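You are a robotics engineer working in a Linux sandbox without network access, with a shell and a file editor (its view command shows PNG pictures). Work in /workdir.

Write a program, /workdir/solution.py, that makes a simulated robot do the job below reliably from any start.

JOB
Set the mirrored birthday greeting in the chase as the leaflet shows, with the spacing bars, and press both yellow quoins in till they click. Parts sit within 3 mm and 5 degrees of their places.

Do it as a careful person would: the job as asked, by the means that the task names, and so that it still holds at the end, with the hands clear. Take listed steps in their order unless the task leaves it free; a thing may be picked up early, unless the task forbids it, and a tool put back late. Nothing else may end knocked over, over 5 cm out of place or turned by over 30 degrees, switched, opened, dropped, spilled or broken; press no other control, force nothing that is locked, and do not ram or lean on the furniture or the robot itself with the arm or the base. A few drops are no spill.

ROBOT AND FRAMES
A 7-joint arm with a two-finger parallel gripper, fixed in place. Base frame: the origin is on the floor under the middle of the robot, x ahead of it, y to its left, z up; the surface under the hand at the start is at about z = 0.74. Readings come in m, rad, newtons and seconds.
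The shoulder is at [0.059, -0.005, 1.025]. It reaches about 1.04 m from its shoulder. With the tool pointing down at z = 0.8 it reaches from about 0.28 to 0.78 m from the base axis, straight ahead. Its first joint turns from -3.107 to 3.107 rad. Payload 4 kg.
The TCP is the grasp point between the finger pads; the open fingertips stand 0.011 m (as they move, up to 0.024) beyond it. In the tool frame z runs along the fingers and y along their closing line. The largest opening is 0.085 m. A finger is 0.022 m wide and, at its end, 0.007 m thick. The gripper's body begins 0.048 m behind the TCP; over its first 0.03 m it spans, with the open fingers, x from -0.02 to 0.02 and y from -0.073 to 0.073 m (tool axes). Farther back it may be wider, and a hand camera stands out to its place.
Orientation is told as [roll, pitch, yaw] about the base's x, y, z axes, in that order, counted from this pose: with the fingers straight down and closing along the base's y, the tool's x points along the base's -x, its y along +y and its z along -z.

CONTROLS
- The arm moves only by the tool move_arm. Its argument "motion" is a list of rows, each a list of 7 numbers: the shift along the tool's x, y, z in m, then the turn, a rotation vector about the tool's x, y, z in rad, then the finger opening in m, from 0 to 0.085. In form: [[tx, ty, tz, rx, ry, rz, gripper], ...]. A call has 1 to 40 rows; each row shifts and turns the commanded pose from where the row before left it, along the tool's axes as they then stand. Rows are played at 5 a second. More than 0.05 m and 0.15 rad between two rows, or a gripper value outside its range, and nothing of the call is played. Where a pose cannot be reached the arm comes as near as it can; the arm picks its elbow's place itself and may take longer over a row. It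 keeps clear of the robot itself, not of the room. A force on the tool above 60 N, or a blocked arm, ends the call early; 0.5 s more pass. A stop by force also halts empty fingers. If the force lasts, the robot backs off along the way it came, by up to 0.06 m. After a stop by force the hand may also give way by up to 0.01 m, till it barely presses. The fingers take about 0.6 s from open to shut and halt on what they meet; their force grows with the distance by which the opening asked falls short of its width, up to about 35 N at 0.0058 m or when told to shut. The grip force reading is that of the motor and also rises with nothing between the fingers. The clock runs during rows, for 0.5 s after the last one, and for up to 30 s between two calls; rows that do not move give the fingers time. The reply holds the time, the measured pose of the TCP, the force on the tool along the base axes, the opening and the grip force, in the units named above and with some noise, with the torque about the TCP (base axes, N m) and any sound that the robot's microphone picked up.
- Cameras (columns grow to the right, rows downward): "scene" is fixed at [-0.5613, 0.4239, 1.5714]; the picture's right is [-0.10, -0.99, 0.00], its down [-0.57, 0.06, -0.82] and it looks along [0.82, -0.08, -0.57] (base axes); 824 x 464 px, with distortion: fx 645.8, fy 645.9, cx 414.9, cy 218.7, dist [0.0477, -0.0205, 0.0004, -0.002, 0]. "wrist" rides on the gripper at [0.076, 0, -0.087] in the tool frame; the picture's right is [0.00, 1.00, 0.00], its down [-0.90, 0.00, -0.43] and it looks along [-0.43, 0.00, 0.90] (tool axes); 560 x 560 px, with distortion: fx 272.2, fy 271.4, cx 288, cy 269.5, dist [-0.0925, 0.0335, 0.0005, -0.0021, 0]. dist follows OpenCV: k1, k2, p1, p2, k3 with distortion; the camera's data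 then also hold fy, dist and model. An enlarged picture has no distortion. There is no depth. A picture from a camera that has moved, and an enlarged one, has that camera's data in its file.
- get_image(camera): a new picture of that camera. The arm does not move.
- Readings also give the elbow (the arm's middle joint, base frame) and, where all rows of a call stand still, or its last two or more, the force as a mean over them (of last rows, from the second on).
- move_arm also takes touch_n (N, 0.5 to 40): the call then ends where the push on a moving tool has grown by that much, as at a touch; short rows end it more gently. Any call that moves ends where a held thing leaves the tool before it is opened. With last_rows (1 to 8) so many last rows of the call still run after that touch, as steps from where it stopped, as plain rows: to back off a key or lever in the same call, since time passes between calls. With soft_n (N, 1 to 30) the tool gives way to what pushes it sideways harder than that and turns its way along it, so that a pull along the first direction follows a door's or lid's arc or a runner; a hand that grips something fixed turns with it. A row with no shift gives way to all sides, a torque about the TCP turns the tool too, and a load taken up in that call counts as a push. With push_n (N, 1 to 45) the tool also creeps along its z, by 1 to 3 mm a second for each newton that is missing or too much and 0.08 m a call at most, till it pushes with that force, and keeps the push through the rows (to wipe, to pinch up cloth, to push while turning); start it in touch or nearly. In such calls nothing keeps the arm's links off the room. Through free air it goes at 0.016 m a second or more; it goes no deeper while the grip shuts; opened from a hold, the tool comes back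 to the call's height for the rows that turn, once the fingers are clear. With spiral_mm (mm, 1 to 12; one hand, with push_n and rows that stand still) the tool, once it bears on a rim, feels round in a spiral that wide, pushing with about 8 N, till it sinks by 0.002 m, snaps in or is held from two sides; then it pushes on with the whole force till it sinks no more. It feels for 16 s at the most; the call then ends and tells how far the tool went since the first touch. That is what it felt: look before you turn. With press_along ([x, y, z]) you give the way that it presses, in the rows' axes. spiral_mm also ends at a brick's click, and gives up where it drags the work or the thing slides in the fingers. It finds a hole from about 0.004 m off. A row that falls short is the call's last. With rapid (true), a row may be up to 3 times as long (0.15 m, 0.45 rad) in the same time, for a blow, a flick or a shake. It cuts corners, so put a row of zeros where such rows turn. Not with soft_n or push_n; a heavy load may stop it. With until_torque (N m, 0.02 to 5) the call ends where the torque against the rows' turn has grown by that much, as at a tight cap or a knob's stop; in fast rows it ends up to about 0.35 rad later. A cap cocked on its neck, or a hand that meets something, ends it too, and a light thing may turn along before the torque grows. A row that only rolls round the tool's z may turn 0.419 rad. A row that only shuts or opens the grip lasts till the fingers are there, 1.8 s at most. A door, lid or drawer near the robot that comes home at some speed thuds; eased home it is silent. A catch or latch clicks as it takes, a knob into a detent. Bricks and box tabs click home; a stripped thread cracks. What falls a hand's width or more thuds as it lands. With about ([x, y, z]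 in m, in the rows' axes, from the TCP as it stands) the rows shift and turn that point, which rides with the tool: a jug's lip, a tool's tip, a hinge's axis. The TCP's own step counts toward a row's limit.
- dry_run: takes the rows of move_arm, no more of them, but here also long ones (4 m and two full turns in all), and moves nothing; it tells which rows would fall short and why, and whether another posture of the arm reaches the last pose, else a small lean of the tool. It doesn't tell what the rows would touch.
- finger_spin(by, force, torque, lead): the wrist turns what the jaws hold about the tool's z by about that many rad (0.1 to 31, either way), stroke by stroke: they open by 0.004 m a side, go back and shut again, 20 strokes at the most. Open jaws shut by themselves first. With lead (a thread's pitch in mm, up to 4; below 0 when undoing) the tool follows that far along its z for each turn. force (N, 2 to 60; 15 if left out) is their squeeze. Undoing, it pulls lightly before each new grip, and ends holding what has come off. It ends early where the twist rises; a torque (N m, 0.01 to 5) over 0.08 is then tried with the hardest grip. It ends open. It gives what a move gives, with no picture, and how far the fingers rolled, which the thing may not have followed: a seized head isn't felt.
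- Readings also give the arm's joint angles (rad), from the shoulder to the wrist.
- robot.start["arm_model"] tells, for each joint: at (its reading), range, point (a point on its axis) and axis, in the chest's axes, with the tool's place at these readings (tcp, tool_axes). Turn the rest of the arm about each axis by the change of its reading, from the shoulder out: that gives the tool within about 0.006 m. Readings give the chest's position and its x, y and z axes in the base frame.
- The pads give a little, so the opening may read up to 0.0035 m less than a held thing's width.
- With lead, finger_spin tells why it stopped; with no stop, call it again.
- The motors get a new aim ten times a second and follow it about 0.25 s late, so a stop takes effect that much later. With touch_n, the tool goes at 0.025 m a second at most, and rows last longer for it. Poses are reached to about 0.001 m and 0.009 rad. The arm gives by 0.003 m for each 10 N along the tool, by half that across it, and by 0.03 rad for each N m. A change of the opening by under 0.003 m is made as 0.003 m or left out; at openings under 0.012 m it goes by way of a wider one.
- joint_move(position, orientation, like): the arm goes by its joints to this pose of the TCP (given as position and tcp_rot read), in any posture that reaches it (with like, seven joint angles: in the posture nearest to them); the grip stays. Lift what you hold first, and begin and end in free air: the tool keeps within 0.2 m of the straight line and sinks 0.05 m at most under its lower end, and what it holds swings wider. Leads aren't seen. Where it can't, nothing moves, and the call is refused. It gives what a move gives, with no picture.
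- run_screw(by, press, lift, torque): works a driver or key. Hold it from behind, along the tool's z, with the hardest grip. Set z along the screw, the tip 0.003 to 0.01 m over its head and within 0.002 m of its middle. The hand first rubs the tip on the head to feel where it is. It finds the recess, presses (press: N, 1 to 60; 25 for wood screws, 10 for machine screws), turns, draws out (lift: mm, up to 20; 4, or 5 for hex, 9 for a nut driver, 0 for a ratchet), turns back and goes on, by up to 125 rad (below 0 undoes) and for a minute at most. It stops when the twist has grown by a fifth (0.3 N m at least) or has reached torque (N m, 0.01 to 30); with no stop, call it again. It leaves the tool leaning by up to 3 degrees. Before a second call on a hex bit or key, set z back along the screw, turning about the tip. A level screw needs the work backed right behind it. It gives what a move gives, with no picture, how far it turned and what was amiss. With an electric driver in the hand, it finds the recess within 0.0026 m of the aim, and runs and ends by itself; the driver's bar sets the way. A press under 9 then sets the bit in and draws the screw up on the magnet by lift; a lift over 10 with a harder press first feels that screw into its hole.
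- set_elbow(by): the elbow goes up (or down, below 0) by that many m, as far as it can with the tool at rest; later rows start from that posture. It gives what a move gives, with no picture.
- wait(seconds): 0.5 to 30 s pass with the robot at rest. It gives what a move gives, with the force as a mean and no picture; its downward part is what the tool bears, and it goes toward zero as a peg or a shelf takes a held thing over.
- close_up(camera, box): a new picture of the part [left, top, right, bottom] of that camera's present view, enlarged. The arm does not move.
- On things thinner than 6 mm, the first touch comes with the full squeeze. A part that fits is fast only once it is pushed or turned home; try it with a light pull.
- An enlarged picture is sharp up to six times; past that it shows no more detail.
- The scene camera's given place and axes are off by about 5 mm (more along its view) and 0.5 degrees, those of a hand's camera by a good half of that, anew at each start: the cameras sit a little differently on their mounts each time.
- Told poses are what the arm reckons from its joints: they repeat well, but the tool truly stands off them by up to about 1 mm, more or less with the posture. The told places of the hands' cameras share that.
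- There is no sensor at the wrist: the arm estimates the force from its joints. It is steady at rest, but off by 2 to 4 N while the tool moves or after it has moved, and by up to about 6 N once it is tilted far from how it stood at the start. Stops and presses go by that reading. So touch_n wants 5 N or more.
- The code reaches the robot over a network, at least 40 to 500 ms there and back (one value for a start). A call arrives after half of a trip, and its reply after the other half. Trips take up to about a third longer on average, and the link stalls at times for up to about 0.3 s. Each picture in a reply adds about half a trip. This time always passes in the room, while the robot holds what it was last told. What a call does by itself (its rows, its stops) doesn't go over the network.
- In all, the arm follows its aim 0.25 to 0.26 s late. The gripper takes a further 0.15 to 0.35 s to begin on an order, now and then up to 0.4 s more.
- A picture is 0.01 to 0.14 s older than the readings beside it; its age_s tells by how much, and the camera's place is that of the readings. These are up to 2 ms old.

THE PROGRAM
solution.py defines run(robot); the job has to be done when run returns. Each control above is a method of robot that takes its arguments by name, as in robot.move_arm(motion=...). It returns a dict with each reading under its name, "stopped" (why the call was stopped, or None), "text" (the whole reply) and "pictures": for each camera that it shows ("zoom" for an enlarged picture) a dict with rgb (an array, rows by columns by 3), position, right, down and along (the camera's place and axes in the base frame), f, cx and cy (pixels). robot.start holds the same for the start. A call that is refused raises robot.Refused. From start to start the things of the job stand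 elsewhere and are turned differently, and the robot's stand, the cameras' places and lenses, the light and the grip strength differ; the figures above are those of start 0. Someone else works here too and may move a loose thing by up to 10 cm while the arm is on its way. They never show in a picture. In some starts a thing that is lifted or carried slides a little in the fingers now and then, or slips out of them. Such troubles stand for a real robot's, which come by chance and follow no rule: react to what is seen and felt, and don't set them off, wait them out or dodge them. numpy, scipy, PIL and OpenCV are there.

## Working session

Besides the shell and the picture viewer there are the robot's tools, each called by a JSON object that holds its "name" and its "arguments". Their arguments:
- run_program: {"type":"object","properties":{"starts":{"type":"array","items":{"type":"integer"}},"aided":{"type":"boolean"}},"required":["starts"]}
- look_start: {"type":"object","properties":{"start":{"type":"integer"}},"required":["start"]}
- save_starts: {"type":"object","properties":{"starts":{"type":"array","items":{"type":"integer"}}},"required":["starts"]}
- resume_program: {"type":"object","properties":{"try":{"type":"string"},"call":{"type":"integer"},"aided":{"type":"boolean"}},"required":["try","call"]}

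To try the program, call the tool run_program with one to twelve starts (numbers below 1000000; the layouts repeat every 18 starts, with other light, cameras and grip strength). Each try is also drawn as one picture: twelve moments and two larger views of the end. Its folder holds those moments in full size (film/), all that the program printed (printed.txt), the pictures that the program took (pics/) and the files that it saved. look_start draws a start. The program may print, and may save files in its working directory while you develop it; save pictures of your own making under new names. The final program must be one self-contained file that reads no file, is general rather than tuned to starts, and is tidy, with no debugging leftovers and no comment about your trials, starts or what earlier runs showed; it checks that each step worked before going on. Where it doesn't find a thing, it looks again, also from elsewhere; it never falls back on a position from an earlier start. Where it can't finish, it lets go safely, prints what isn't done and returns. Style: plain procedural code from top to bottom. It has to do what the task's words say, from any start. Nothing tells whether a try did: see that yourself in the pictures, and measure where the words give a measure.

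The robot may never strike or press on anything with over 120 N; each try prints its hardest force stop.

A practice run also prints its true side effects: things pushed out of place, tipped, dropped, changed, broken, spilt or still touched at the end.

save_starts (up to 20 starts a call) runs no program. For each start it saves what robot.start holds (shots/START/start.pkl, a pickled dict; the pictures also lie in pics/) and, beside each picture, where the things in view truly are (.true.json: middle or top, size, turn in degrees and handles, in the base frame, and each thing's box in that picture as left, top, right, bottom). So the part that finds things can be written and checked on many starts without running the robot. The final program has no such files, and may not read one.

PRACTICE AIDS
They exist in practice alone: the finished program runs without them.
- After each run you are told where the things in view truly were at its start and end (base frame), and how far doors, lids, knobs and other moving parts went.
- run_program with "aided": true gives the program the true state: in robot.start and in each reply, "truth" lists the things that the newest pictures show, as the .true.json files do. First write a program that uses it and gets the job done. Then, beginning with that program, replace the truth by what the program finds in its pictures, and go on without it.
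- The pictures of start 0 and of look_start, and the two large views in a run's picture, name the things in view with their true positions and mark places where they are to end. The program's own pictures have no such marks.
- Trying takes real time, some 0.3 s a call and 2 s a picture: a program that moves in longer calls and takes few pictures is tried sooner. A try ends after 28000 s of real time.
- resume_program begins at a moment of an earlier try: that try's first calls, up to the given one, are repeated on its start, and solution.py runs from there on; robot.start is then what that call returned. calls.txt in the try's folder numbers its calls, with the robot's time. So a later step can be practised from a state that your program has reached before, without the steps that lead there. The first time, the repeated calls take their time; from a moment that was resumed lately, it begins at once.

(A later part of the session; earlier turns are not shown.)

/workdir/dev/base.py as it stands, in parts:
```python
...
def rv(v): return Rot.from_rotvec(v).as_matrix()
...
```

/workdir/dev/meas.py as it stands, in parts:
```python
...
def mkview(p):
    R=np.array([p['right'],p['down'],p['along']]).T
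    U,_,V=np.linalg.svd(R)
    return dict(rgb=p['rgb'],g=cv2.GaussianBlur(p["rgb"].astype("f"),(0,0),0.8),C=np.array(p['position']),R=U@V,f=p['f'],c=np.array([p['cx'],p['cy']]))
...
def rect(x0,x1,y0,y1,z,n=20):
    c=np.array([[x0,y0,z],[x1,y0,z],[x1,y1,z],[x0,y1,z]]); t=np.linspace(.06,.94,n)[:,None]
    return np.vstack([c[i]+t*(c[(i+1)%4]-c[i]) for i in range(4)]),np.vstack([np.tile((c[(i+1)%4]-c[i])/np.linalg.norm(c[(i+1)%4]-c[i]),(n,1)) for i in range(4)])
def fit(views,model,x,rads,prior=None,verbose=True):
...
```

```bash
cd /workdir && cat dev/t_survey.py dev/base.py dev/meas.py dev/m1.py dev/m2.py dev/mont.py
```

```text
import pickle
LOG=[]
def pix(P):
    cam=S['robot'].start['pictures']['wrist']
    q=(S['R']@CAMERA_AXES).T@(np.array(P)-S['p']-S['R']@CAMERA_AT)
    K=np.array([[cam['f'],0,cam['cx']],[0,cam['fy'],cam['cy']],[0,0,1]])
    return cv2.projectPoints(q[None],np.zeros(3),np.zeros(3),K,cam['dist'])[0].ravel()
def snap(tag,box):
    r=S['robot'].close_up(camera='wrist',box=[int(b) for b in box])
    LOG.append((tag,r['pictures']['zoom'],{k:v for k,v in S['reply'].items() if k not in('truth','pictures')}))
def snap_at(tag,P,half):
    u=np.clip(pix(P),half,560-half); snap(tag,[u[0]-half,u[1]-half,u[0]+half,u[1]+half])
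def show(tag):
    r=S['reply']; print(tag,r['time_s'],'err',np.round((S['p']-S['aim'][0])*1e3,1),np.round(turn_vector(S['R']@S['aim'][1].T)*1e3,1),r['joint angles'],r['stopped'])
def begin(robot):
    S['robot']=robot; note(robot.start); S['aim']=(S['p'],S['R']); S['opening']=OPEN
def normalise(p):
    az=np.arctan2(p[1],p[0]-0.06)
    note(S['robot'].joint_move(position=[float(x) for x in p],orientation=[0.0,0.0,float(wrap(az-np.pi/2))],like=[float(az),0.4,0,1.5,0,1.2,1.57]))
    S['aim']=(np.array(p),about_z(az-np.pi/2)@DOWN); show('jm'); print(S['reply']['text'][:200])
def cam_to(C,yaw,lean=(0,0,0)):
    R=turn(lean)@about_z(yaw)@DOWN; p=np.array(C)-R@CAMERA_AT
    if not in_reach(p,R): print('out of reach',C,yaw); return False
    move(p,R,rest=3); show('cam'); return True
def run(robot):
    begin(robot)
    T=robot.start['truth']; C=np.array(T[0]['centre']); cy=np.radians(T[0]['yaw'])
    az=np.arctan2(C[1],C[0]-.06)
    normalise([0.06+0.42*np.cos(az),0.42*np.sin(az),1.05])
    for psi in (-0.1,-1.6,-3.14,-4.7):
        yaw=az+psi; Q=about_z(yaw)
        for off,h,half in (((-.05,0),0.30,150),((-.05,.12),0.25,150),((-.05,-.12),0.25,150),((-.06,0),0.17,190),((-.16,0),0.36,120)):
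            if cam_to(C+Q@[*off,h],yaw): snap_at('chase',C,half)
    for k,lean in enumerate(((0.35,0,0),(-0.35,0,0),(0,-0.35,0),(0,0.3,0))):
        R=turn(about_z(az)@lean)@about_z(az-3.14)@DOWN
        d=R@unit(np.array([-.15,0,1.]))
        if cam_to(C-0.28*d,az-3.14,about_z(az)@lean): snap_at('chase',C,150)
    # precision tests
    rng=np.random.default_rng(0)
    R=about_z(az-2)@DOWN
    move(C+[0,0,.09],R,rest=3); show('base')
    for style in ('plain','slow','kick'):
        for k in range(6):
            p=C+[0,0,.08]+np.r_[rng.uniform(-1,1,2)*.001,0]; Q=turn(rng.uniform(-1,1,3)*.008)@R
            move(p+[0,0,.012],Q)
            if style=='plain': play([(p+[0,0,.006],Q),(p,Q)],rest=2)
            if style=='slow': move(p,Q,step=.003,rest=2,touch_n=8)
            if style=='kick': play([(p+[0,0,.006],about_z(.03)@Q),(p,Q)],rest=2)
            show(style)
    pickle.dump(LOG,open('log.pkl','wb'))
import numpy as np, cv2, pickle
from scipy.spatial.transform import Rotation as Rot
R0=np.diag([-1.,1,-1])
def rv(v): return Rot.from_rotvec(v).as_matrix()
def logR(R): return Rot.from_matrix(R).as_rotvec()
def Rz(a): return rv([0,0,a])
def pose_of(r): return np.array(r['position']), Rot.from_euler('xyz',r['tcp_rot']).as_matrix()@R0
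def rows_between(p0,Ra,p1,Rb,g,step=0.04,turn=0.14):
    w=logR(Ra.T@Rb); n=max(1,int(np.ceil(max(np.linalg.norm(p1-p0)/step,np.linalg.norm(w)/turn))))
    out=[];R=Ra
    for i in range(n):
        out.append([*(R.T@(p1-p0)/n),*(w/n),g]); R=R@rv(w/n)
    return [[float(x) for x in r] for r in out]
S={}
def go(robot,p,R,g=0.085,step=0.04,**k):
    p=np.array(p,float)
    p0,Ra=pose_of(S['r'])
    rows=rows_between(p0,Ra,p,R,g,step)
    for i in range(0,len(rows),40):
        S['r']=robot.move_arm(motion=rows[i:i+40],**k)
    q,Q=pose_of(S['r'])
    print('go err mm',np.round((q-p)*1e3,1),'rad',np.round(logR(Q@R.T),4),S['r']['stopped'],S['r']['time_s'],S['r']['joint angles'])
    return S['r']
CAM_T=np.array([0.076,0,-0.087]); 
a=np.arctan2(0.4302,0.9027)
CAM_R=np.array([[0,1,0],[-np.cos(a),0,-np.sin(a)],[-np.sin(a),0,np.cos(a)]]).T
def zoom_at(robot,P,half,cam):
    # box about the world point P
    p,R=pose_of(S['r']); c=(R@CAM_R).T@(np.array(P)-p-R@CAM_T)
    K=np.array([[cam['f'],0,cam['cx']],[0,cam['fy'],cam['cy']],[0,0,1]])
    u=cv2.projectPoints(c[None],np.zeros(3),np.zeros(3),K,cam['dist'])[0].ravel()
    u=np.clip(u,half,560-half)
    return robot.close_up(camera='wrist',box=[int(u[0]-half),int(u[1]-half),int(u[0]+half),int(u[1]+half)])
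import numpy as np, cv2, pickle, sys
from scipy.optimize import least_squares
from scipy.ndimage import map_coordinates as mc
sys.path.insert(0,'/workdir/dev')
from base import *
def mkview(p):
    R=np.array([p['right'],p['down'],p['along']]).T
    U,_,V=np.linalg.svd(R)
    return dict(rgb=p['rgb'],g=cv2.GaussianBlur(p["rgb"].astype("f"),(0,0),0.8),C=np.array(p['position']),R=U@V,f=p['f'],c=np.array([p['cx'],p['cy']]))
def proj(v,P,he):
    R=v['R']@rv(he[3:6]); C=v['C']+v['R']@he[:3]
    q=(P-C)@R
    return q[:,:2]/q[:,2:]*v['f']*(1+(he[6] if len(he)>6 else 0))+v['c']
def search(v,uv,n,rad):
    o=np.arange(-rad,rad+.01,.5)
    P=uv[:,None]+o[None,:,None]*n[:,None]
    pr=cv2.remap(v['g'],P[...,0].astype('f'),P[...,1].astype('f'),cv2.INTER_CUBIC,borderMode=cv2.BORDER_REPLICATE)
    d=np.linalg.norm(np.gradient(pr,axis=1),axis=2)*2
    k=np.clip(np.argmax(d*np.exp(-.5*(o/rad)**2),1),1,len(o)-2); i=np.arange(len(k))
    a,b,c=d[i,k-1],d[i,k],d[i,k+1]
    s=o[k]+.5*np.clip(.5*(a-c)/(a-2*b+c-1e-9),-1,1)
    h,w=v['g'].shape[:2]
    ok=(b>1.5)&(uv[:,0]>rad)&(uv[:,1]>rad)&(uv[:,0]<w-rad)&(uv[:,1]<h-rad)
    return s,ok
def rect(x0,x1,y0,y1,z,n=20):
    c=np.array([[x0,y0,z],[x1,y0,z],[x1,y1,z],[x0,y1,z]]); t=np.linspace(.06,.94,n)[:,None]
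    return np.vstack([c[i]+t*(c[(i+1)%4]-c[i]) for i in range(4)]),np.vstack([np.tile((c[(i+1)%4]-c[i])/np.linalg.norm(c[(i+1)%4]-c[i]),(n,1)) for i in range(4)])
def fit(views,model,x,rads,prior=None,verbose=True):
    # model(x,view_index)->P,T,he,vis
    for rad in rads:
        obs=[]
        for i,v in enumerate(views):
            P,T,he,vis=model(x,i); uv=proj(v,P,he); t=proj(v,P+1e-4*T,he)-uv; t/=np.linalg.norm(t,axis=1)[:,None]; n=t[:,::-1]*[1,-1]
            sc=v['f']/np.linalg.norm(P.mean(0)-v['C'])/1000
            s,ok=search(v,uv,n,max(2,rad*sc)); ok&=vis
            obs.append((ok,n[ok],(uv+s[:,None]*n)[ok],sc))
        def res(x,split=False):
            out=[]
            for i,v in enumerate(views):
                P,T,he,vis=model(x,i); ok,n,m,sc=obs[i]
                out.append(((proj(v,P[ok],he)-m)*n).sum(1)/sc)
            if split: return out
            if prior: out.append(prior(x))
            return np.concatenate(out)
        x=least_squares(res,x,loss='cauchy',f_scale=max(.15,rad/5),x_scale=1e-3,max_nfev=12).x
    if verbose: print('med res mm',[ (len(r),round(float(np.median(abs(r))),2)) for r in res(x,True) if len(r)])
    return x
def draw(views,model,x,name,cols=4,sz=480):
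    ims=[]
    for i,v in enumerate(views):
        P,T,he,vis=model(x,i); im=v['rgb'][...,::-1].copy()
        for u in proj(v,P[vis],he):
            if abs(u).max()<2000: cv2.circle(im,(int(u[0]*16),int(u[1]*16)),14,(255,0,255),-1,cv2.LINE_AA,4)
        ims.append(cv2.resize(im,(sz,sz)))
    while len(ims)%cols: ims.append(ims[0]*0)
    cv2.imwrite(name,np.vstack([np.hstack(ims[j:j+cols]) for j in range(0,len(ims),cols)]))
from meas import *
np.set_printoptions(suppress=True,precision=3,linewidth=150)
L=pickle.load(open('/workdir/runs/005_start3/log.pkl','rb'))
V=[mkview(p) for t,p,r in L if t=='chase']
def model(x,i):
    he=x[:7]; c=x[7:10]; R=rv(x[10:13]); ox,oy,ix,iy,m0,m1,my0,my1=x[13:21]
    parts=[rect(-ox,ox,-oy,oy,0,30),rect(-ix,ix,-iy,iy,0,30),rect(m0,m1,my0,my1,0.0003,8),rect(-m1,-m0,my0,my1,0.0003,8)]
    P=np.vstack([p[0] for p in parts]);T=np.vstack([p[1] for p in parts])
    vis=np.ones(len(P),bool)
    Cl=(V[i]['C']-c)@R
    vis[:30]=Cl[1]>-oy; vis[30:60]=Cl[0]<ox; vis[60:90]=Cl[1]<oy; vis[90:120]=Cl[0]>-ox
    return P@R.T+c,T@R.T,he,vis
x=np.r_[np.zeros(7),0.425,0.381,0.76,0,0,np.radians(34),.1125,.0715,.0985,.0575,.02,.072,-.068,-.061]
x0=x.copy()
x=fit(V,model,x,[6,4,3,2,1,1,.6],prior=lambda x:np.r_[(x[13:]-x0[13:])*3000,x[:3]*300,x[6]*1e4])
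x=fit(V,model,x,[1,.6,.6],prior=lambda x:np.r_[(x[13:]-x0[13:])*300,x[:3]*100,x[6]*1e2])
print('he',x[:7]*1e3,'c',x[7:10]*1e3,'rot',np.degrees(x[10:13]),'dims',x[13:]*1e3)
draw(V[::2][:8],lambda x,i:model(x,2*i),x,'/workdir/v/a.png')
np.save('/workdir/dev/he3.npy',x)
for t,p,r in L[:20:5]:
    q,Q=pose_of(r); v=mkview(p); print((v['C']-q)@Q*1e3, logR(CAM_R.T@Q.T@v['R'])*1e3, p['f'],p['cx'],p['cy'])
from meas import *
np.set_printoptions(suppress=True,precision=2,linewidth=150)
L=pickle.load(open('/workdir/runs/005_start3/log.pkl','rb'))
V=[mkview(p) for t,p,r in L if t=='chase']
x3=np.load('he3.npy')
def model(x,i):
    he=x[:7]; c=x[7:10]; R=rv(x[10:13]); ox,oy,ix,iy,m0,m1,my0,my1,fl,mz=x[13:23]
    parts=[rect(-ox,ox,-oy,oy,0,30),rect(-ix,ix,-iy,iy,0,30),rect(m0,m1,my0,my1,mz,8),rect(-m1,-m0,my0,my1,mz,8),rect(-ix,ix,-iy,iy,fl,30)]
    P=np.vstack([p[0] for p in parts]);T=np.vstack([p[1] for p in parts])
    vis=np.ones(len(P),bool)
    Cl=(V[i]['C']-c)@R
    vis[:30]=Cl[1]>-oy; vis[30:60]=Cl[0]<ox; vis[60:90]=Cl[1]<oy; vis[90:120]=Cl[0]>-ox
    vis[-120:-90]=Cl[1]>-iy+.05; vis[-90:-60]=Cl[0]<ix-.05; vis[-60:-30]=Cl[1]<iy-.05; vis[-30:]=Cl[0]>-ix+.05
    return P@R.T+c,T@R.T,he,vis
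x3[6]=0; x=np.r_[x3,-0.015,0.0003]; x0=x.copy()
x=fit(V,model,x,[1,1,.6,.6],prior=lambda x:np.r_[(x[13:]-x0[13:])*100,x[:3]*100,x[6]*1e7,(x[12]-np.radians(34.4))*1e3])
print('he',x[:7]*1e3,'c',x[7:10]*1e3,'rot',np.degrees(x[10:13]),'dims',x[13:]*1e3)
he=x[:7]; np.save('he3b.npy',he)
L=pickle.load(open('/workdir/runs/006_start3/log.pkl','rb'))
V=[mkview(p) for t,p,r in L if t=='bars']
def hit(v,uv,z):
    d=v['R']@np.r_[(np.array(uv)*560/380-v['c'])/v['f'],1]; return v['C']+d*(z-v['C'][2])/d[2]
def boxmodel(VV,taper=False):
  def model(x,i):
    c=x[:3];R=rv(x[3:6]);l,w,h=x[6:9]; wb,lb=(x[9],x[10]) if taper else (w,l)
    Cl=(VV[i]['C']-c)@R
    P1,T1=rect(-l/2,l/2,-w/2,w/2,0,12); P2,T2=rect(-lb/2,lb/2,-wb/2,wb/2,-h,12)
    side=np.array([Cl[1]<-w/2-.03,Cl[0]>l/2+.03,Cl[1]>w/2+.03,Cl[0]<-l/2-.03])
    t=np.linspace(.2,.8,5)[:,None]; sg=[(-1,-1),(1,-1),(1,1),(-1,1)]
    P3=np.vstack([(1-t)*[a*l/2,b*w/2,0]+t*[a*lb/2,b*wb/2,-h] for a,b in sg]); T3=np.tile([0,0,1.],(20,1))
    vis=np.r_[np.ones(48,bool),np.repeat(side,12),np.repeat(side|np.roll(side,1),5)]
    return np.vstack([P1,P2,P3])@R.T+c,np.vstack([T1,T2,T3])@R.T,he,vis
  return model
for name,vi,a,b,dims,use in [('red',4,(1705-1520,518-380),(1820-1520,401-380),(.084,.016,.015),[0,1,2,3,4,5,7]),('grey',4,(1625-1520,722-380),(1872-1520,508-380),(.1945,.014,.015),[0,1,2,3,4,5,7]),
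    ('quoin',4,(1614-1520,402-380),(1688-1520,467-380),(.048,.016,.018,.016,.048),[0,1,2,3,4,5,7]),('quoin2',8,(1286-1140,942-760),(1366-1140,964-760),(.048,.016,.018,.016,.048),[8,9,10,11,2,1]),('brown',4,(1853-1520,603-380),(1735-1520,760-380),(.179,.012,.015),[2,3,4,5,7,0])]:
    z=0.749+dims[2] if name!='quoin2' else 0.74+dims[2]
    A,B=hit(V[vi],a,z),hit(V[vi],b,z); d=(B-A)/np.linalg.norm(B-A)
    x=np.r_[(A+B)/2 if name!='brown' else A+d*.0895,0,0,np.arctan2(d[1],d[0]),dims]; x0=x.copy()
    VV=[V[i] for i in use]; m=boxmodel(VV,len(dims)>3)
    x=fit(VV,m,x,[3,2,2],prior=lambda x:np.r_[(x[6:]-x0[6:])*3000,x[3:5]*300],verbose=False)
    x=fit(VV,m,x,[1.5,1,1,.6],prior=lambda x:np.r_[(x[6:]-x0[6:])*100,x[3:5]*100])
    print(name,x[:3]*1e3,np.degrees(x[3:6]),x[6:]*1e3)
    draw(VV,m,x,f'/workdir/v/{name}.png',4,480)
import cv2,numpy as np,sys
out=sys.argv[1]; cols=int(sys.argv[2]); sz=int(sys.argv[3]); fs=sys.argv[4:]
ims=[]
for f in fs:
    i=cv2.imread(f); k=sz/i.shape[1]; i=cv2.resize(i,None,fx=k,fy=k,interpolation=cv2.INTER_AREA if k<1 else cv2.INTER_CUBIC)
    cv2.putText(i,f.split('/')[-1][:-4],(4,14),0,0.5,(0,255,255),1); ims.append(i)
h=max(i.shape[0] for i in ims)
ims=[np.pad(i,((0,h-i.shape[0]),(0,sz-i.shape[1]),(0,0))) for i in ims]
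while len(ims)%cols: ims.append(np.zeros_like(ims[0]))
cv2.imwrite(out,np.vstack([np.hstack(ims[j:j+cols]) for j in range(0,len(ims),cols)]))
```

View /workdir/start0/pics/000_scene.png

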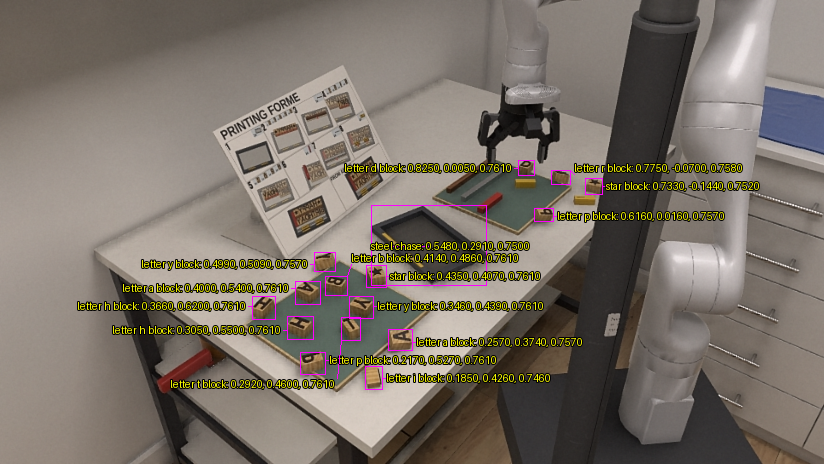

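View /workdir/v/plan.png

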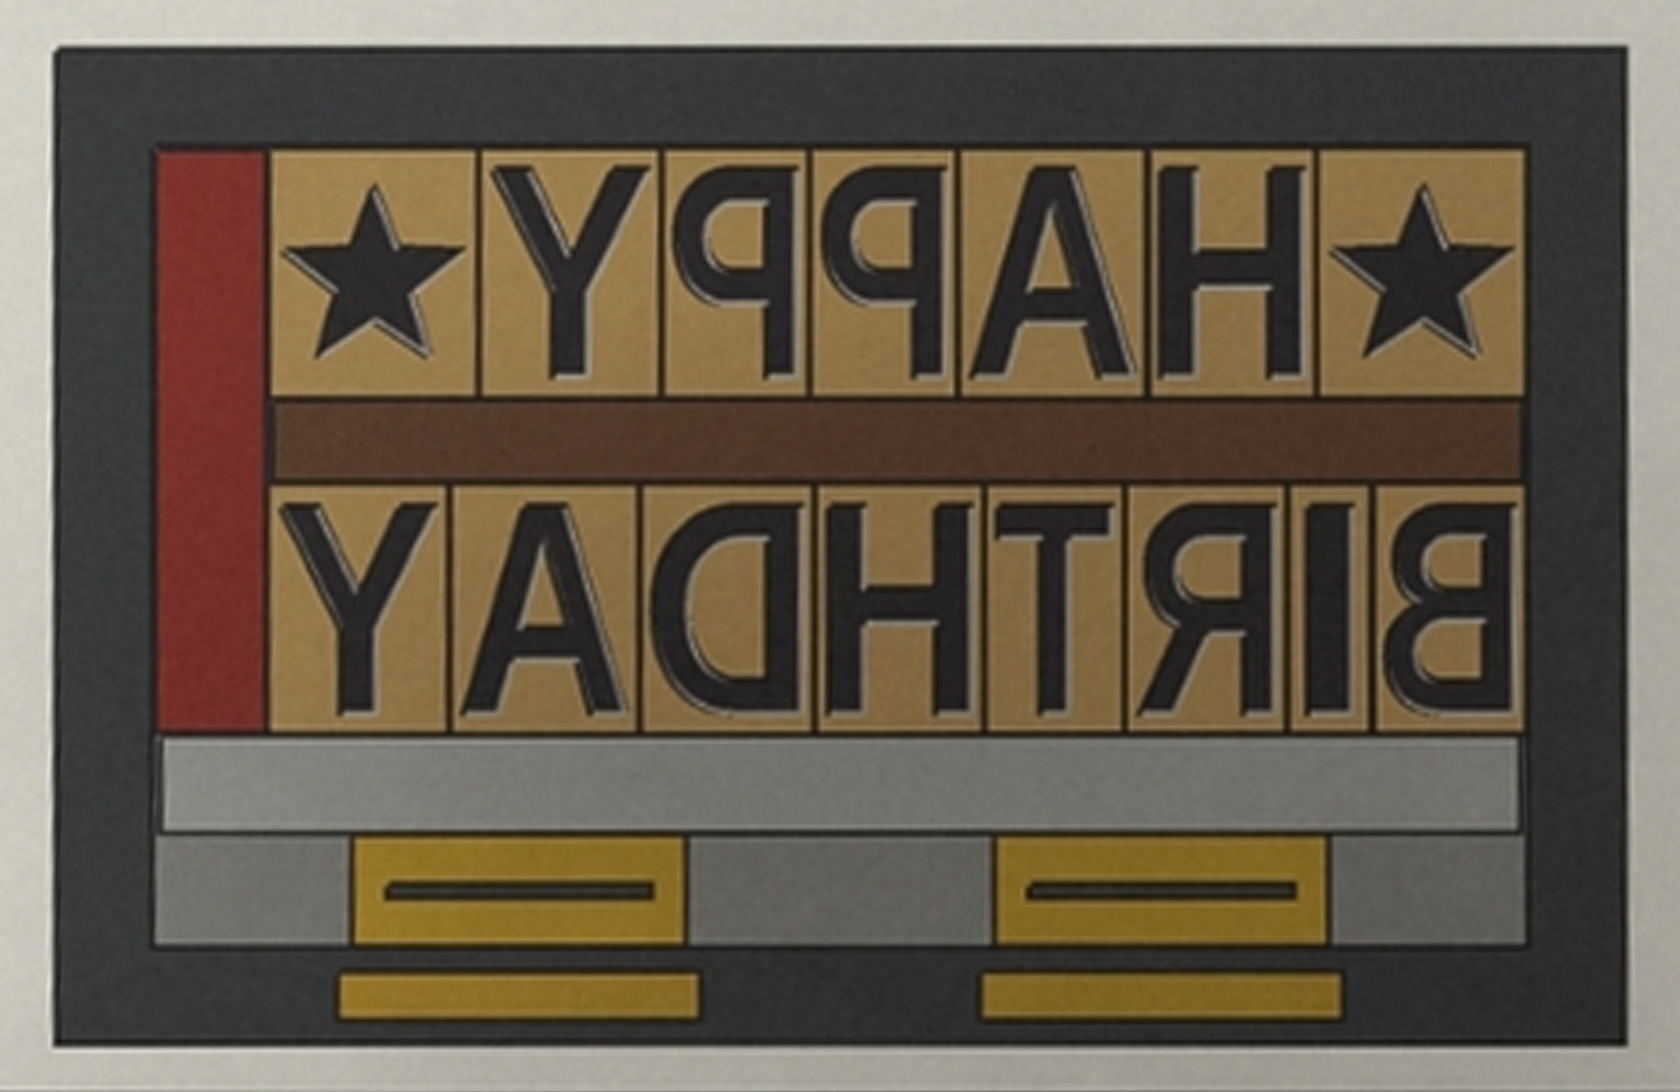

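```bash
cd /workdir && python3 dev/mont.py v/a.png 6 320 runs/007_start7/pics/*zoom*.png; ls runs/007_start7/pics | head -8; ls runs/007_start7; cat shots/0/pics/*scene.true.json | head -c 3000
```

```text
000_scene.json
000_scene.png
000_wrist.json
000_wrist.png
004_zoom.json
004_zoom.png
006_zoom.json
006_zoom.png
calls.txt
film
film.png
log.pkl
pics
printed.txt
solution.py
{"time_s": 0.0, "things": [{"name": "steel chase", "centre": [0.548, 0.291, 0.75], "size": [0.225, 0.143, 0.02], "yaw": -151.0, "tilt": 0, "foot_top_z": [0.74, 0.76], "box": [371, 205, 486, 285]}, {"name": "star block", "centre": [0.733, -0.144, 0.752], "size": [0.03, 0.036, 0.023], "yaw": 148.0, "tilt": 0, "foot_top_z": [0.74, 0.763], "box": [585, 178, 602, 194]}, {"name": "letter h block", "centre": [0.305, 0.55, 0.761], "size": [0.024, 0.036, 0.023], "yaw": -32.0, "tilt": 0, "foot_top_z": [0.749, 0.772], "box": [287, 316, 313, 339]}, {"name": "letter a block", "centre": [0.257, 0.374, 0.757], "size": [0.027, 0.036, 0.023], "yaw": 6.0, "tilt": 17, "foot_top_z": [0.74, 0.774], "box": [388, 329, 412, 350]}, {"name": "letter p block", "centre": [0.217, 0.527, 0.761], "size": [0.021, 0.036, 0.023], "yaw": 13.0, "tilt": 0, "foot_top_z": [0.749, 0.772], "box": [300, 352, 325, 374]}, {"name": "letter p block", "centre": [0.616, 0.016, 0.757], "size": [0.021, 0.036, 0.023], "yaw": -176.0, "tilt": 19, "foot_top_z": [0.74, 0.774], "box": [534, 208, 553, 221]}, {"name": "letter y block", "centre": [0.346, 0.439, 0.761], "size": [0.026, 0.036, 0.023], "yaw": 148.0, "tilt": 0, "foot_top_z": [0.749, 0.772], "box": [349, 296, 373, 318]}, {"name": "star block", "centre": [0.435, 0.407, 0.761], "size": [0.03, 0.036, 0.023], "yaw": -79.0, "tilt": 0, "foot_top_z": [0.749, 0.772], "box": [366, 265, 386, 287]}, {"name":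 "letter b block", "centre": [0.414, 0.486, 0.761], "size": [0.022, 0.036, 0.023], "yaw": -25.0, "tilt": 0, "foot_top_z": [0.749, 0.772], "box": [325, 276, 347, 295]}, {"name": "letter i block", "centre": [0.185, 0.426, 0.746], "size": [0.012, 0.036, 0.023], "yaw": 41.0, "tilt": 90, "foot_top_z": [0.74, 0.752], "box": [365, 366, 382, 389]}, {"name": "letter r block", "centre": [0.775, -0.07, 0.758], "size": [0.023, 0.036, 0.023], "yaw": 3.0, "tilt": 20, "foot_top_z": [0.74, 0.776], "box": [551, 170, 570, 184]}, {"name": "letter t block", "centre": [0.292, 0.46, 0.761], "size": [0.02, 0.036, 0.023], "yaw": -66.0, "tilt": 0, "foot_top_z": [0.749, 0.772], "box": [341, 317, 360, 340]}, {"name": "letter h block", "centre": [0.366, 0.62, 0.761], "size": [0.024, 0.036, 0.023], "yaw": 60.0, "tilt": 0, "foot_top_z": [0.749, 0.772], "box": [252, 296, 275, 319]}, {"name": "letter d block", "centre": [0.825, 0.005, 0.761], "size": [0.025, 0.036, 0.023], "yaw": 51.0, "tilt": 0, "foot_top_z": [0.749, 0.772], "box": [518, 160, 534, 175]}, {"name": "letter a block", "centre": [0.4, 0.54, 0.761], "size": [0.027, 0.036, 0.023], "yaw": 140.0, "tilt": 0, "foot_top_z": [0.749, 0.772], "box": [295, 281, 320, 304]}, {"name": "letter y block", "centre": [0.499, 0.509, 0.757], "size": [0.026, 0.036, 0.023], "yaw": 175.0, "tilt": 17, "foot_top_z": [0.74, 0.775], "box": [314, 252, 335, 271]}]}
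```

View /workdir/v/a.png

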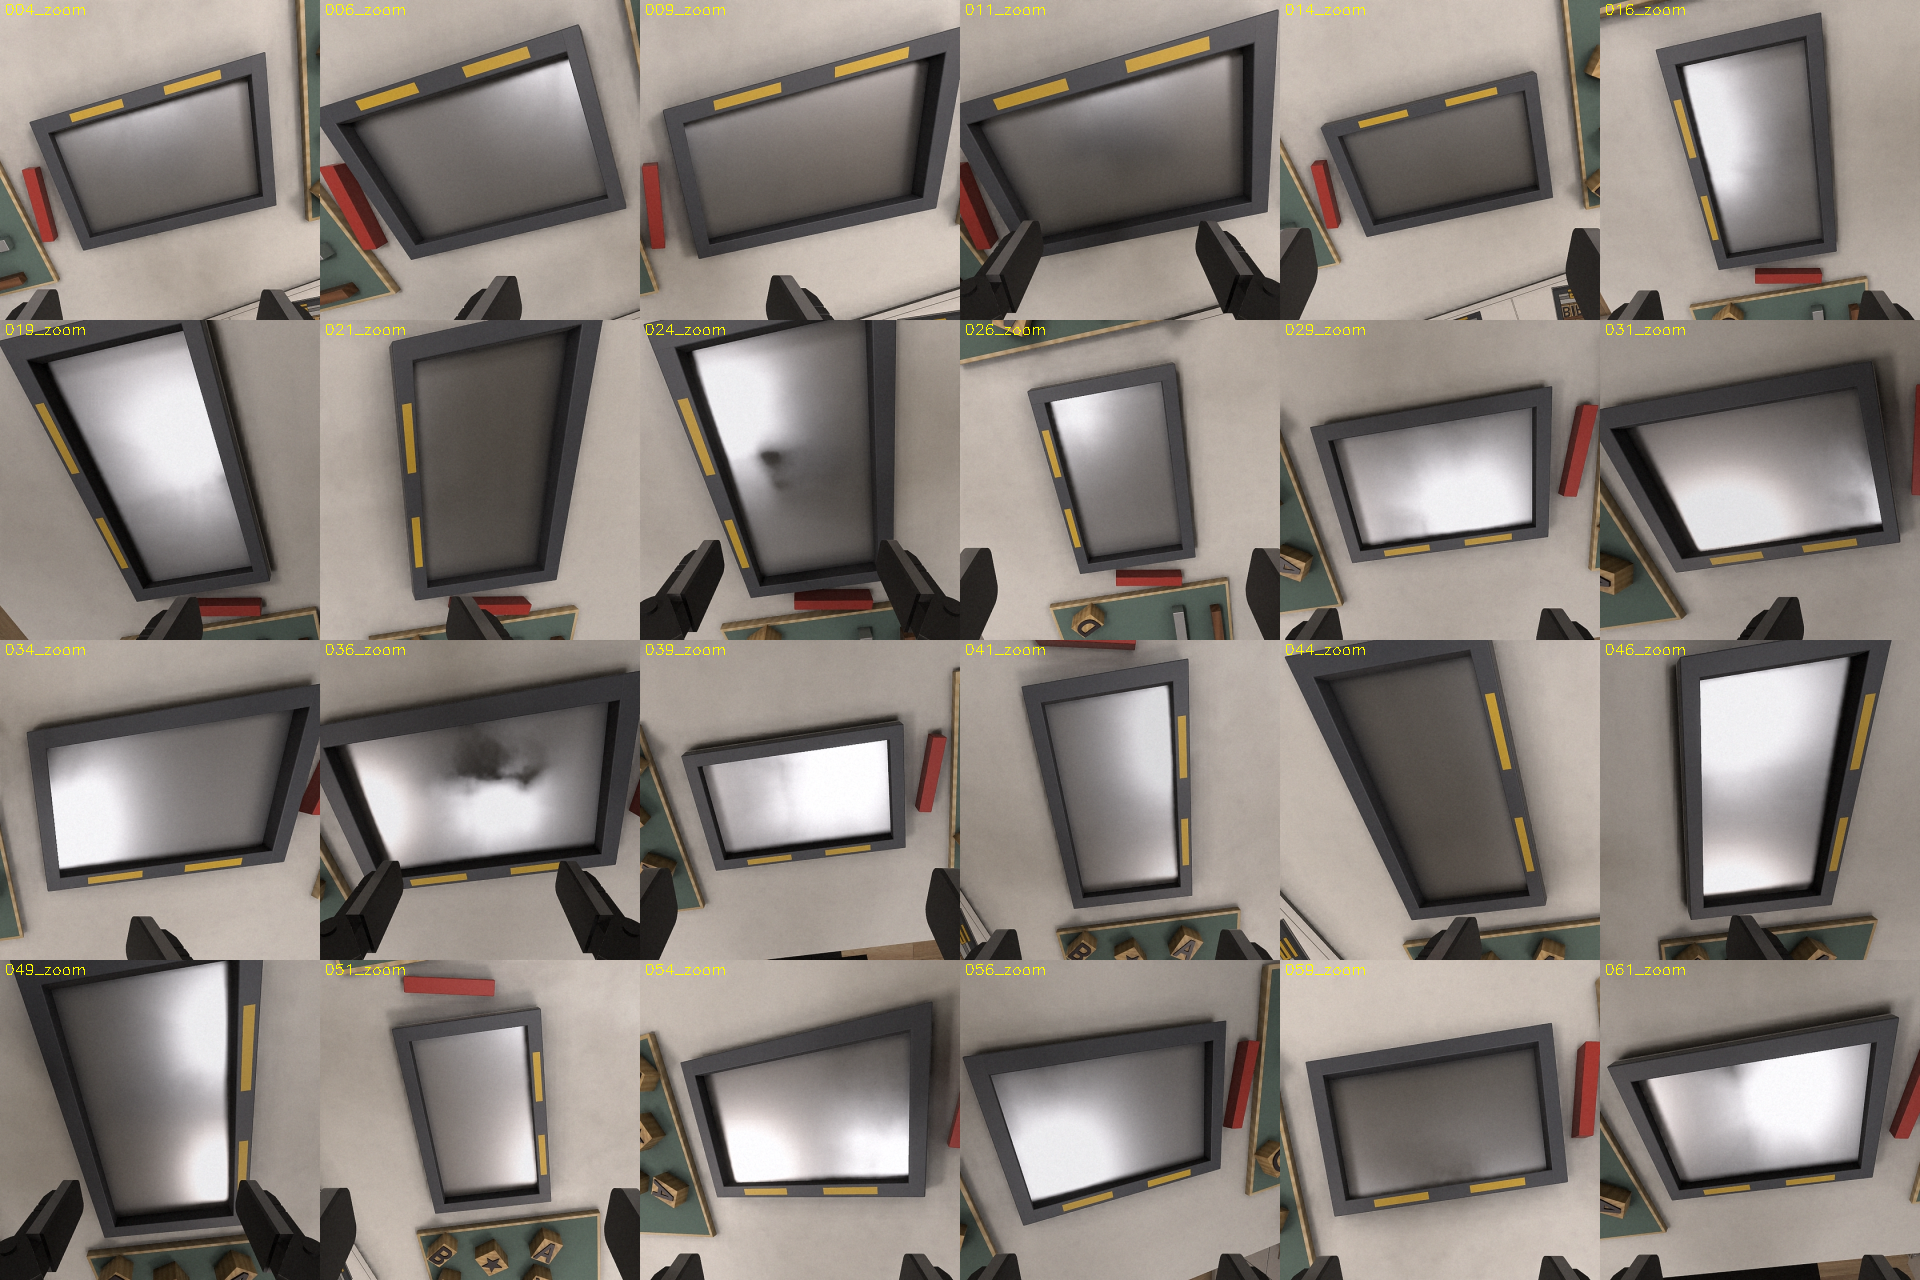

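```bash
cd /workdir/dev && cat > m3.py <<'EOF'
from meas import *
import json
np.set_printoptions(suppress=True,precision=2,linewidth=170)
for st in (3,7,15):
    L=pickle.load(open(f'/workdir/runs/007_start{st}/log.pkl','rb'))
    T=json.load(open(f'/workdir/shots/{st}/pics/000_scene.true.json'))['things'][0]
    V=[mkview(p) for t,p,r in L if t=='chase']
    def model(x,i):
        he=x[:7]; c=x[7:10]; R=rv(x[10:13]); ox,oy,ix,iy,m0,m1,my0,my1,fl,mz=x[13:23]
        parts=[rect(-ox,ox,-oy,oy,0,30),rect(-ix,ix,-iy,iy,0,30),rect(m0,m1,my0,my1,mz,8),rect(-m1,-m0,my0,my1,mz,8),rect(-ix,ix,-iy,iy,fl,30),rect(-ox,ox,-oy,oy,-0.02,30)]
        P=np.vstack([p[0] for p in parts]);T=np.vstack([p[1] for p in parts])
        vis=np.ones(len(P),bool)
        Cl=(V[i]['C']-c)@R
        vis[:30]=Cl[1]>-oy; vis[30:60]=Cl[0]<ox; vis[60:90]=Cl[1]<oy; vis[90:120]=Cl[0]>-ox
        vis[-240:-210]=Cl[1]>-iy+.05; vis[-210:-180]=Cl[0]<ix-.05; vis[-180:-150]=Cl[1]<iy-.05; vis[-150:-120]=Cl[0]>-ix+.05
        vis[-120:]=False
        return P@R.T+c,T@R.T,he,vis
    x=np.r_[np.zeros(7),T['centre'][:2],0.76,0,0,np.radians(T['yaw']),.1125,.0715,.0985,.0575,.02,.072,-.068,-.061,-.015,0.0003]; x0=x.copy()
    x=fit(V,model,x,[6,4,3,2,1],prior=lambda x:np.r_[(x[13:]-x0[13:])*30000,x[:3]*300,x[6]*1e7],verbose=False)
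    for fw in (1e7,10):
        x=fit(V,model,x,[1,1,.6,.6],prior=lambda x:np.r_[(x[13:]-x0[13:])*10,x[:3]*10,x[6]*fw],verbose=fw==10)
        print(st,T['centre'],T['yaw'],'he',x[:7]*1e3,'c',x[7:10]*1e3,'rot',np.degrees(x[10:13]),'\n   dims',x[13:]*1e3)
    np.save(f'he_{st}.npy',x)
EOF
time python3 m3.py
```

```text
3 [0.425, 0.381, 0.75] 34.0 he [-0.05 -0.21 -1.74 -1.23 -1.93 -0.24 -0.  ] c [423.65 380.8  759.85] rot [-0.05  0.02 34.45] 
   dims [112.33  71.59  98.82  58.01  19.89  72.06 -68.33 -61.13 -13.69   0.75]
med res mm [(394, 0.25), (325, 0.1), (355, 0.16), (359, 0.19), (334, 0.29), (394, 0.13), (364, 0.14), (331, 0.13), (381, 0.13), (364, 0.26), (364, 0.09), (324, 0.18), (354, 0.16), (337, 0.13), (334, 0.09), (394, 0.14), (334, 0.18), (330, 0.12), (384, 0.21), (364, 0.14), (334, 0.09), (362, 0.25), (364, 0.09), (334, 0.12)]
3 [0.425, 0.381, 0.75] 34.0 he [-0.04 -0.19 -1.63 -1.16 -1.95 -0.24 -0.48] c [423.66 380.79 759.86] rot [-0.04  0.02 34.45] 
   dims [112.33  71.59  98.81  58.    19.89  72.06 -68.32 -61.12 -13.68   0.75]
7 [0.492, -0.071, 0.75] -91.0 he [ 0.11  0.07  4.12 -3.34 -2.22  0.54  0.  ] c [492.34 -69.64 760.24] rot [  0.1   -0.19 -90.86] 
   dims [112.38  71.48  98.8   58.01  19.91  72.02 -68.06 -60.93 -13.6    0.92]
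med res mm [(394, 0.07), (332, 0.13), (327, 0.11), (383, 0.16), (364, 0.37), (394, 0.12), (346, 0.16), (316, 0.11), (318, 0.15), (334, 0.13), (394, 0.16), (329, 0.2), (357, 0.18), (374, 0.26), (364, 0.17), (394, 0.08), (346, 0.25), (317, 0.13), (354, 0.09), (334, 0.1), (364, 0.2), (364, 0.22), (394, 0.12), (364, 0.09)]
7 [0.492, -0.071, 0.75] -91.0 he [ 0.13  0.09  3.9  -3.25 -2.28  0.52  1.18] c [492.34 -69.63 760.21] rot [  0.11  -0.2  -90.86] 
   dims [112.37  71.48  98.79  58.02  19.91  72.02 -68.05 -60.92 -13.62   0.94]
15 [0.52, -0.032, 0.75] 131.0 he [-0.17 -0.58  1.9   1.24  4.11 -0.37 -0.  ] c [518.41 -31.94 759.86] rot [  0.05  -0.03 131.24] 
   dims [112.35  71.52  98.87  57.94  19.83  72.1  -68.37 -61.06 -16.76   0.82]
med res mm [(394, 0.31), (332, 0.3), (353, 0.18), (359, 0.15), (304, 0.18), (394, 0.21), (326, 0.13), (332, 0.27), (362, 0.22), (334, 0.22), (394, 0.24), (332, 0.25), (325, 0.14), (365, 0.22), (304, 0.13), (394, 0.24), (355, 0.16), (332, 0.22), (361, 0.18), (304, 0.22), (362, 0.19), (364, 0.26), (394, 0.27), (333, 0.27)]
15 [0.52, -0.032, 0.75] 131.0 he [-0.17 -0.61  2.08  1.18  4.12 -0.41 -0.64] c [518.42 -31.93 759.85] rot [  0.05  -0.02 131.24] 
   dims [112.33  71.51  98.84  57.94  19.82  72.1  -68.37 -61.05 -17.02   0.8 ]
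real	1m1.336s
user	1m30.615s
sys	0m0.280s
```

```bash
cd /workdir && grep -h -i -o "quoin[^}]*}" runs/006_start3/printed.txt | head; tail -c 1500 runs/006_start3/printed.txt; python3 - <<'EOF'
import pickle
L=pickle.load(open('/workdir/runs/006_start3/log.pkl','rb'))
print([ (t, r.keys()) for t,p,r in L[:1]])
import json
for t in json.load(open('/workdir/shots/3/pics/000_scene.true.json'))['things']: print(t['name'],t['centre'],t['yaw'],t['tilt'])
EOF
```

```text
0.398, -0.71, 1.801, 0.297, 1.049, 2.318]
go err mm [-0.4 -0.7 -0.8] rad [ 0.      0.0083 -0.004 ] None 79.5 [-0.042, 0.709, -0.616, 1.452, 0.333, 1.241, 2.525]
go err mm [ 0.3  0.3 -0.2] rad [ 0.0003 -0.0069  0.0021] None 84.7 [0.447, 0.665, -0.133, 1.429, 0.241, 1.138, 0.908]
go err mm [1.  0.8 0.4] rad [-0.0049  0.0017  0.0008] None 90.0 [0.377, 0.794, 0.204, 1.171, -0.178, 1.347, -0.166]
go err mm [ 0.2 -0.5 -0.1] rad [ 0.0047  0.     -0.0072] None 95.2 [0.457, 0.56, 0.527, 1.698, -0.515, 1.012, -1.272]
go err mm [-0.2  1.   1. ] rad [-0.002   0.0033 -0.0037] None 101.1 [0.691, 0.92, 0.925, 1.143, -0.681, 1.531, -3.007]
go err mm [-11.9 -45.4   8.7] rad [0.1817 0.1809 1.2223] None 105.2 [0.841, 1.386, 1.929, 1.197, -1.471, 2.049, -3.058]
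go err mm [-71.1  11.2   8.8] rad [ 3.4030e-01 -2.2000e-03  2.7713e+00] None 109.0 [0.841, 1.386, 1.927, 1.204, -1.466, 2.047, -3.06]
go err mm [ 0.5  1.4 -0.5] rad [ 0.0018 -0.0039  0.0032] None 114.6 [0.735, 1.056, 1.398, 1.403, -1.162, 1.595, -0.948]
go err mm [ 0.1 -0.3 -0.9] rad [-0.     -0.0047 -0.002 ] None 119.8 [1.005, 1.15, 1.791, 1.871, -0.991, 1.723, -2.201]
go err mm [ -6.2 -24.8   4.1] rad [0.0944 0.0942 0.6314] None 124.4 [1.035, 1.491, 2.161, 1.916, -1.199, 2.046, -3.056]
go err mm [-64.6  32.2   4.1] rad [ 1.5990e-01 -1.4000e-03  2.1897e+00] None 127.5 [1.033, 1.491, 2.161, 1.918, -1.199, 2.046, -3.061]
go err mm [-0.5 -0.1  0. ] rad [-0.0002 -0.004   0.0032] None 134.1 [0.801, 0.876, 1.543, 1.991, -1.002, 1.424, -0.456]
[('fing', dict_keys(['stopped', 'text', 'time_s', 'position', 'tcp_rot', 'ft_force', 'ft_torque', 'width', 'grip_force', 'joint angles', 'elbow', "joints allow a turn about the tool's z of", 'chest position', 'chest axes']))]
steel chase [0.425, 0.381, 0.75] 34.0 0
star block [0.502, 0.018, 0.752] -26.0 0
letter h block [0.158, 0.572, 0.761] -48.0 0
letter a block [0.098, 0.585, 0.761] 29.0 0
letter p block [0.136, 0.449, 0.761] -145.0 0
letter p block [0.539, -0.015, 0.752] -56.0 0
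letter y block [0.261, 0.573, 0.761] 28.0 0
star block [0.286, 0.633, 0.757] 19.0 18
letter b block [0.321, 0.528, 0.761] 158.0 0
letter i block [0.086, 0.489, 0.761] 15.0 0
letter r block [0.602, 0.002, 0.761] 46.0 0
letter t block [0.129, 0.528, 0.761] -148.0 0
letter h block [0.133, 0.677, 0.761] -11.0 0
letter d block [0.461, 0.163, 0.761] 51.0 0
letter a block [0.186, 0.477, 0.761] -180.0 0
letter y block [0.217, 0.647, 0.761] -39.0 0
```

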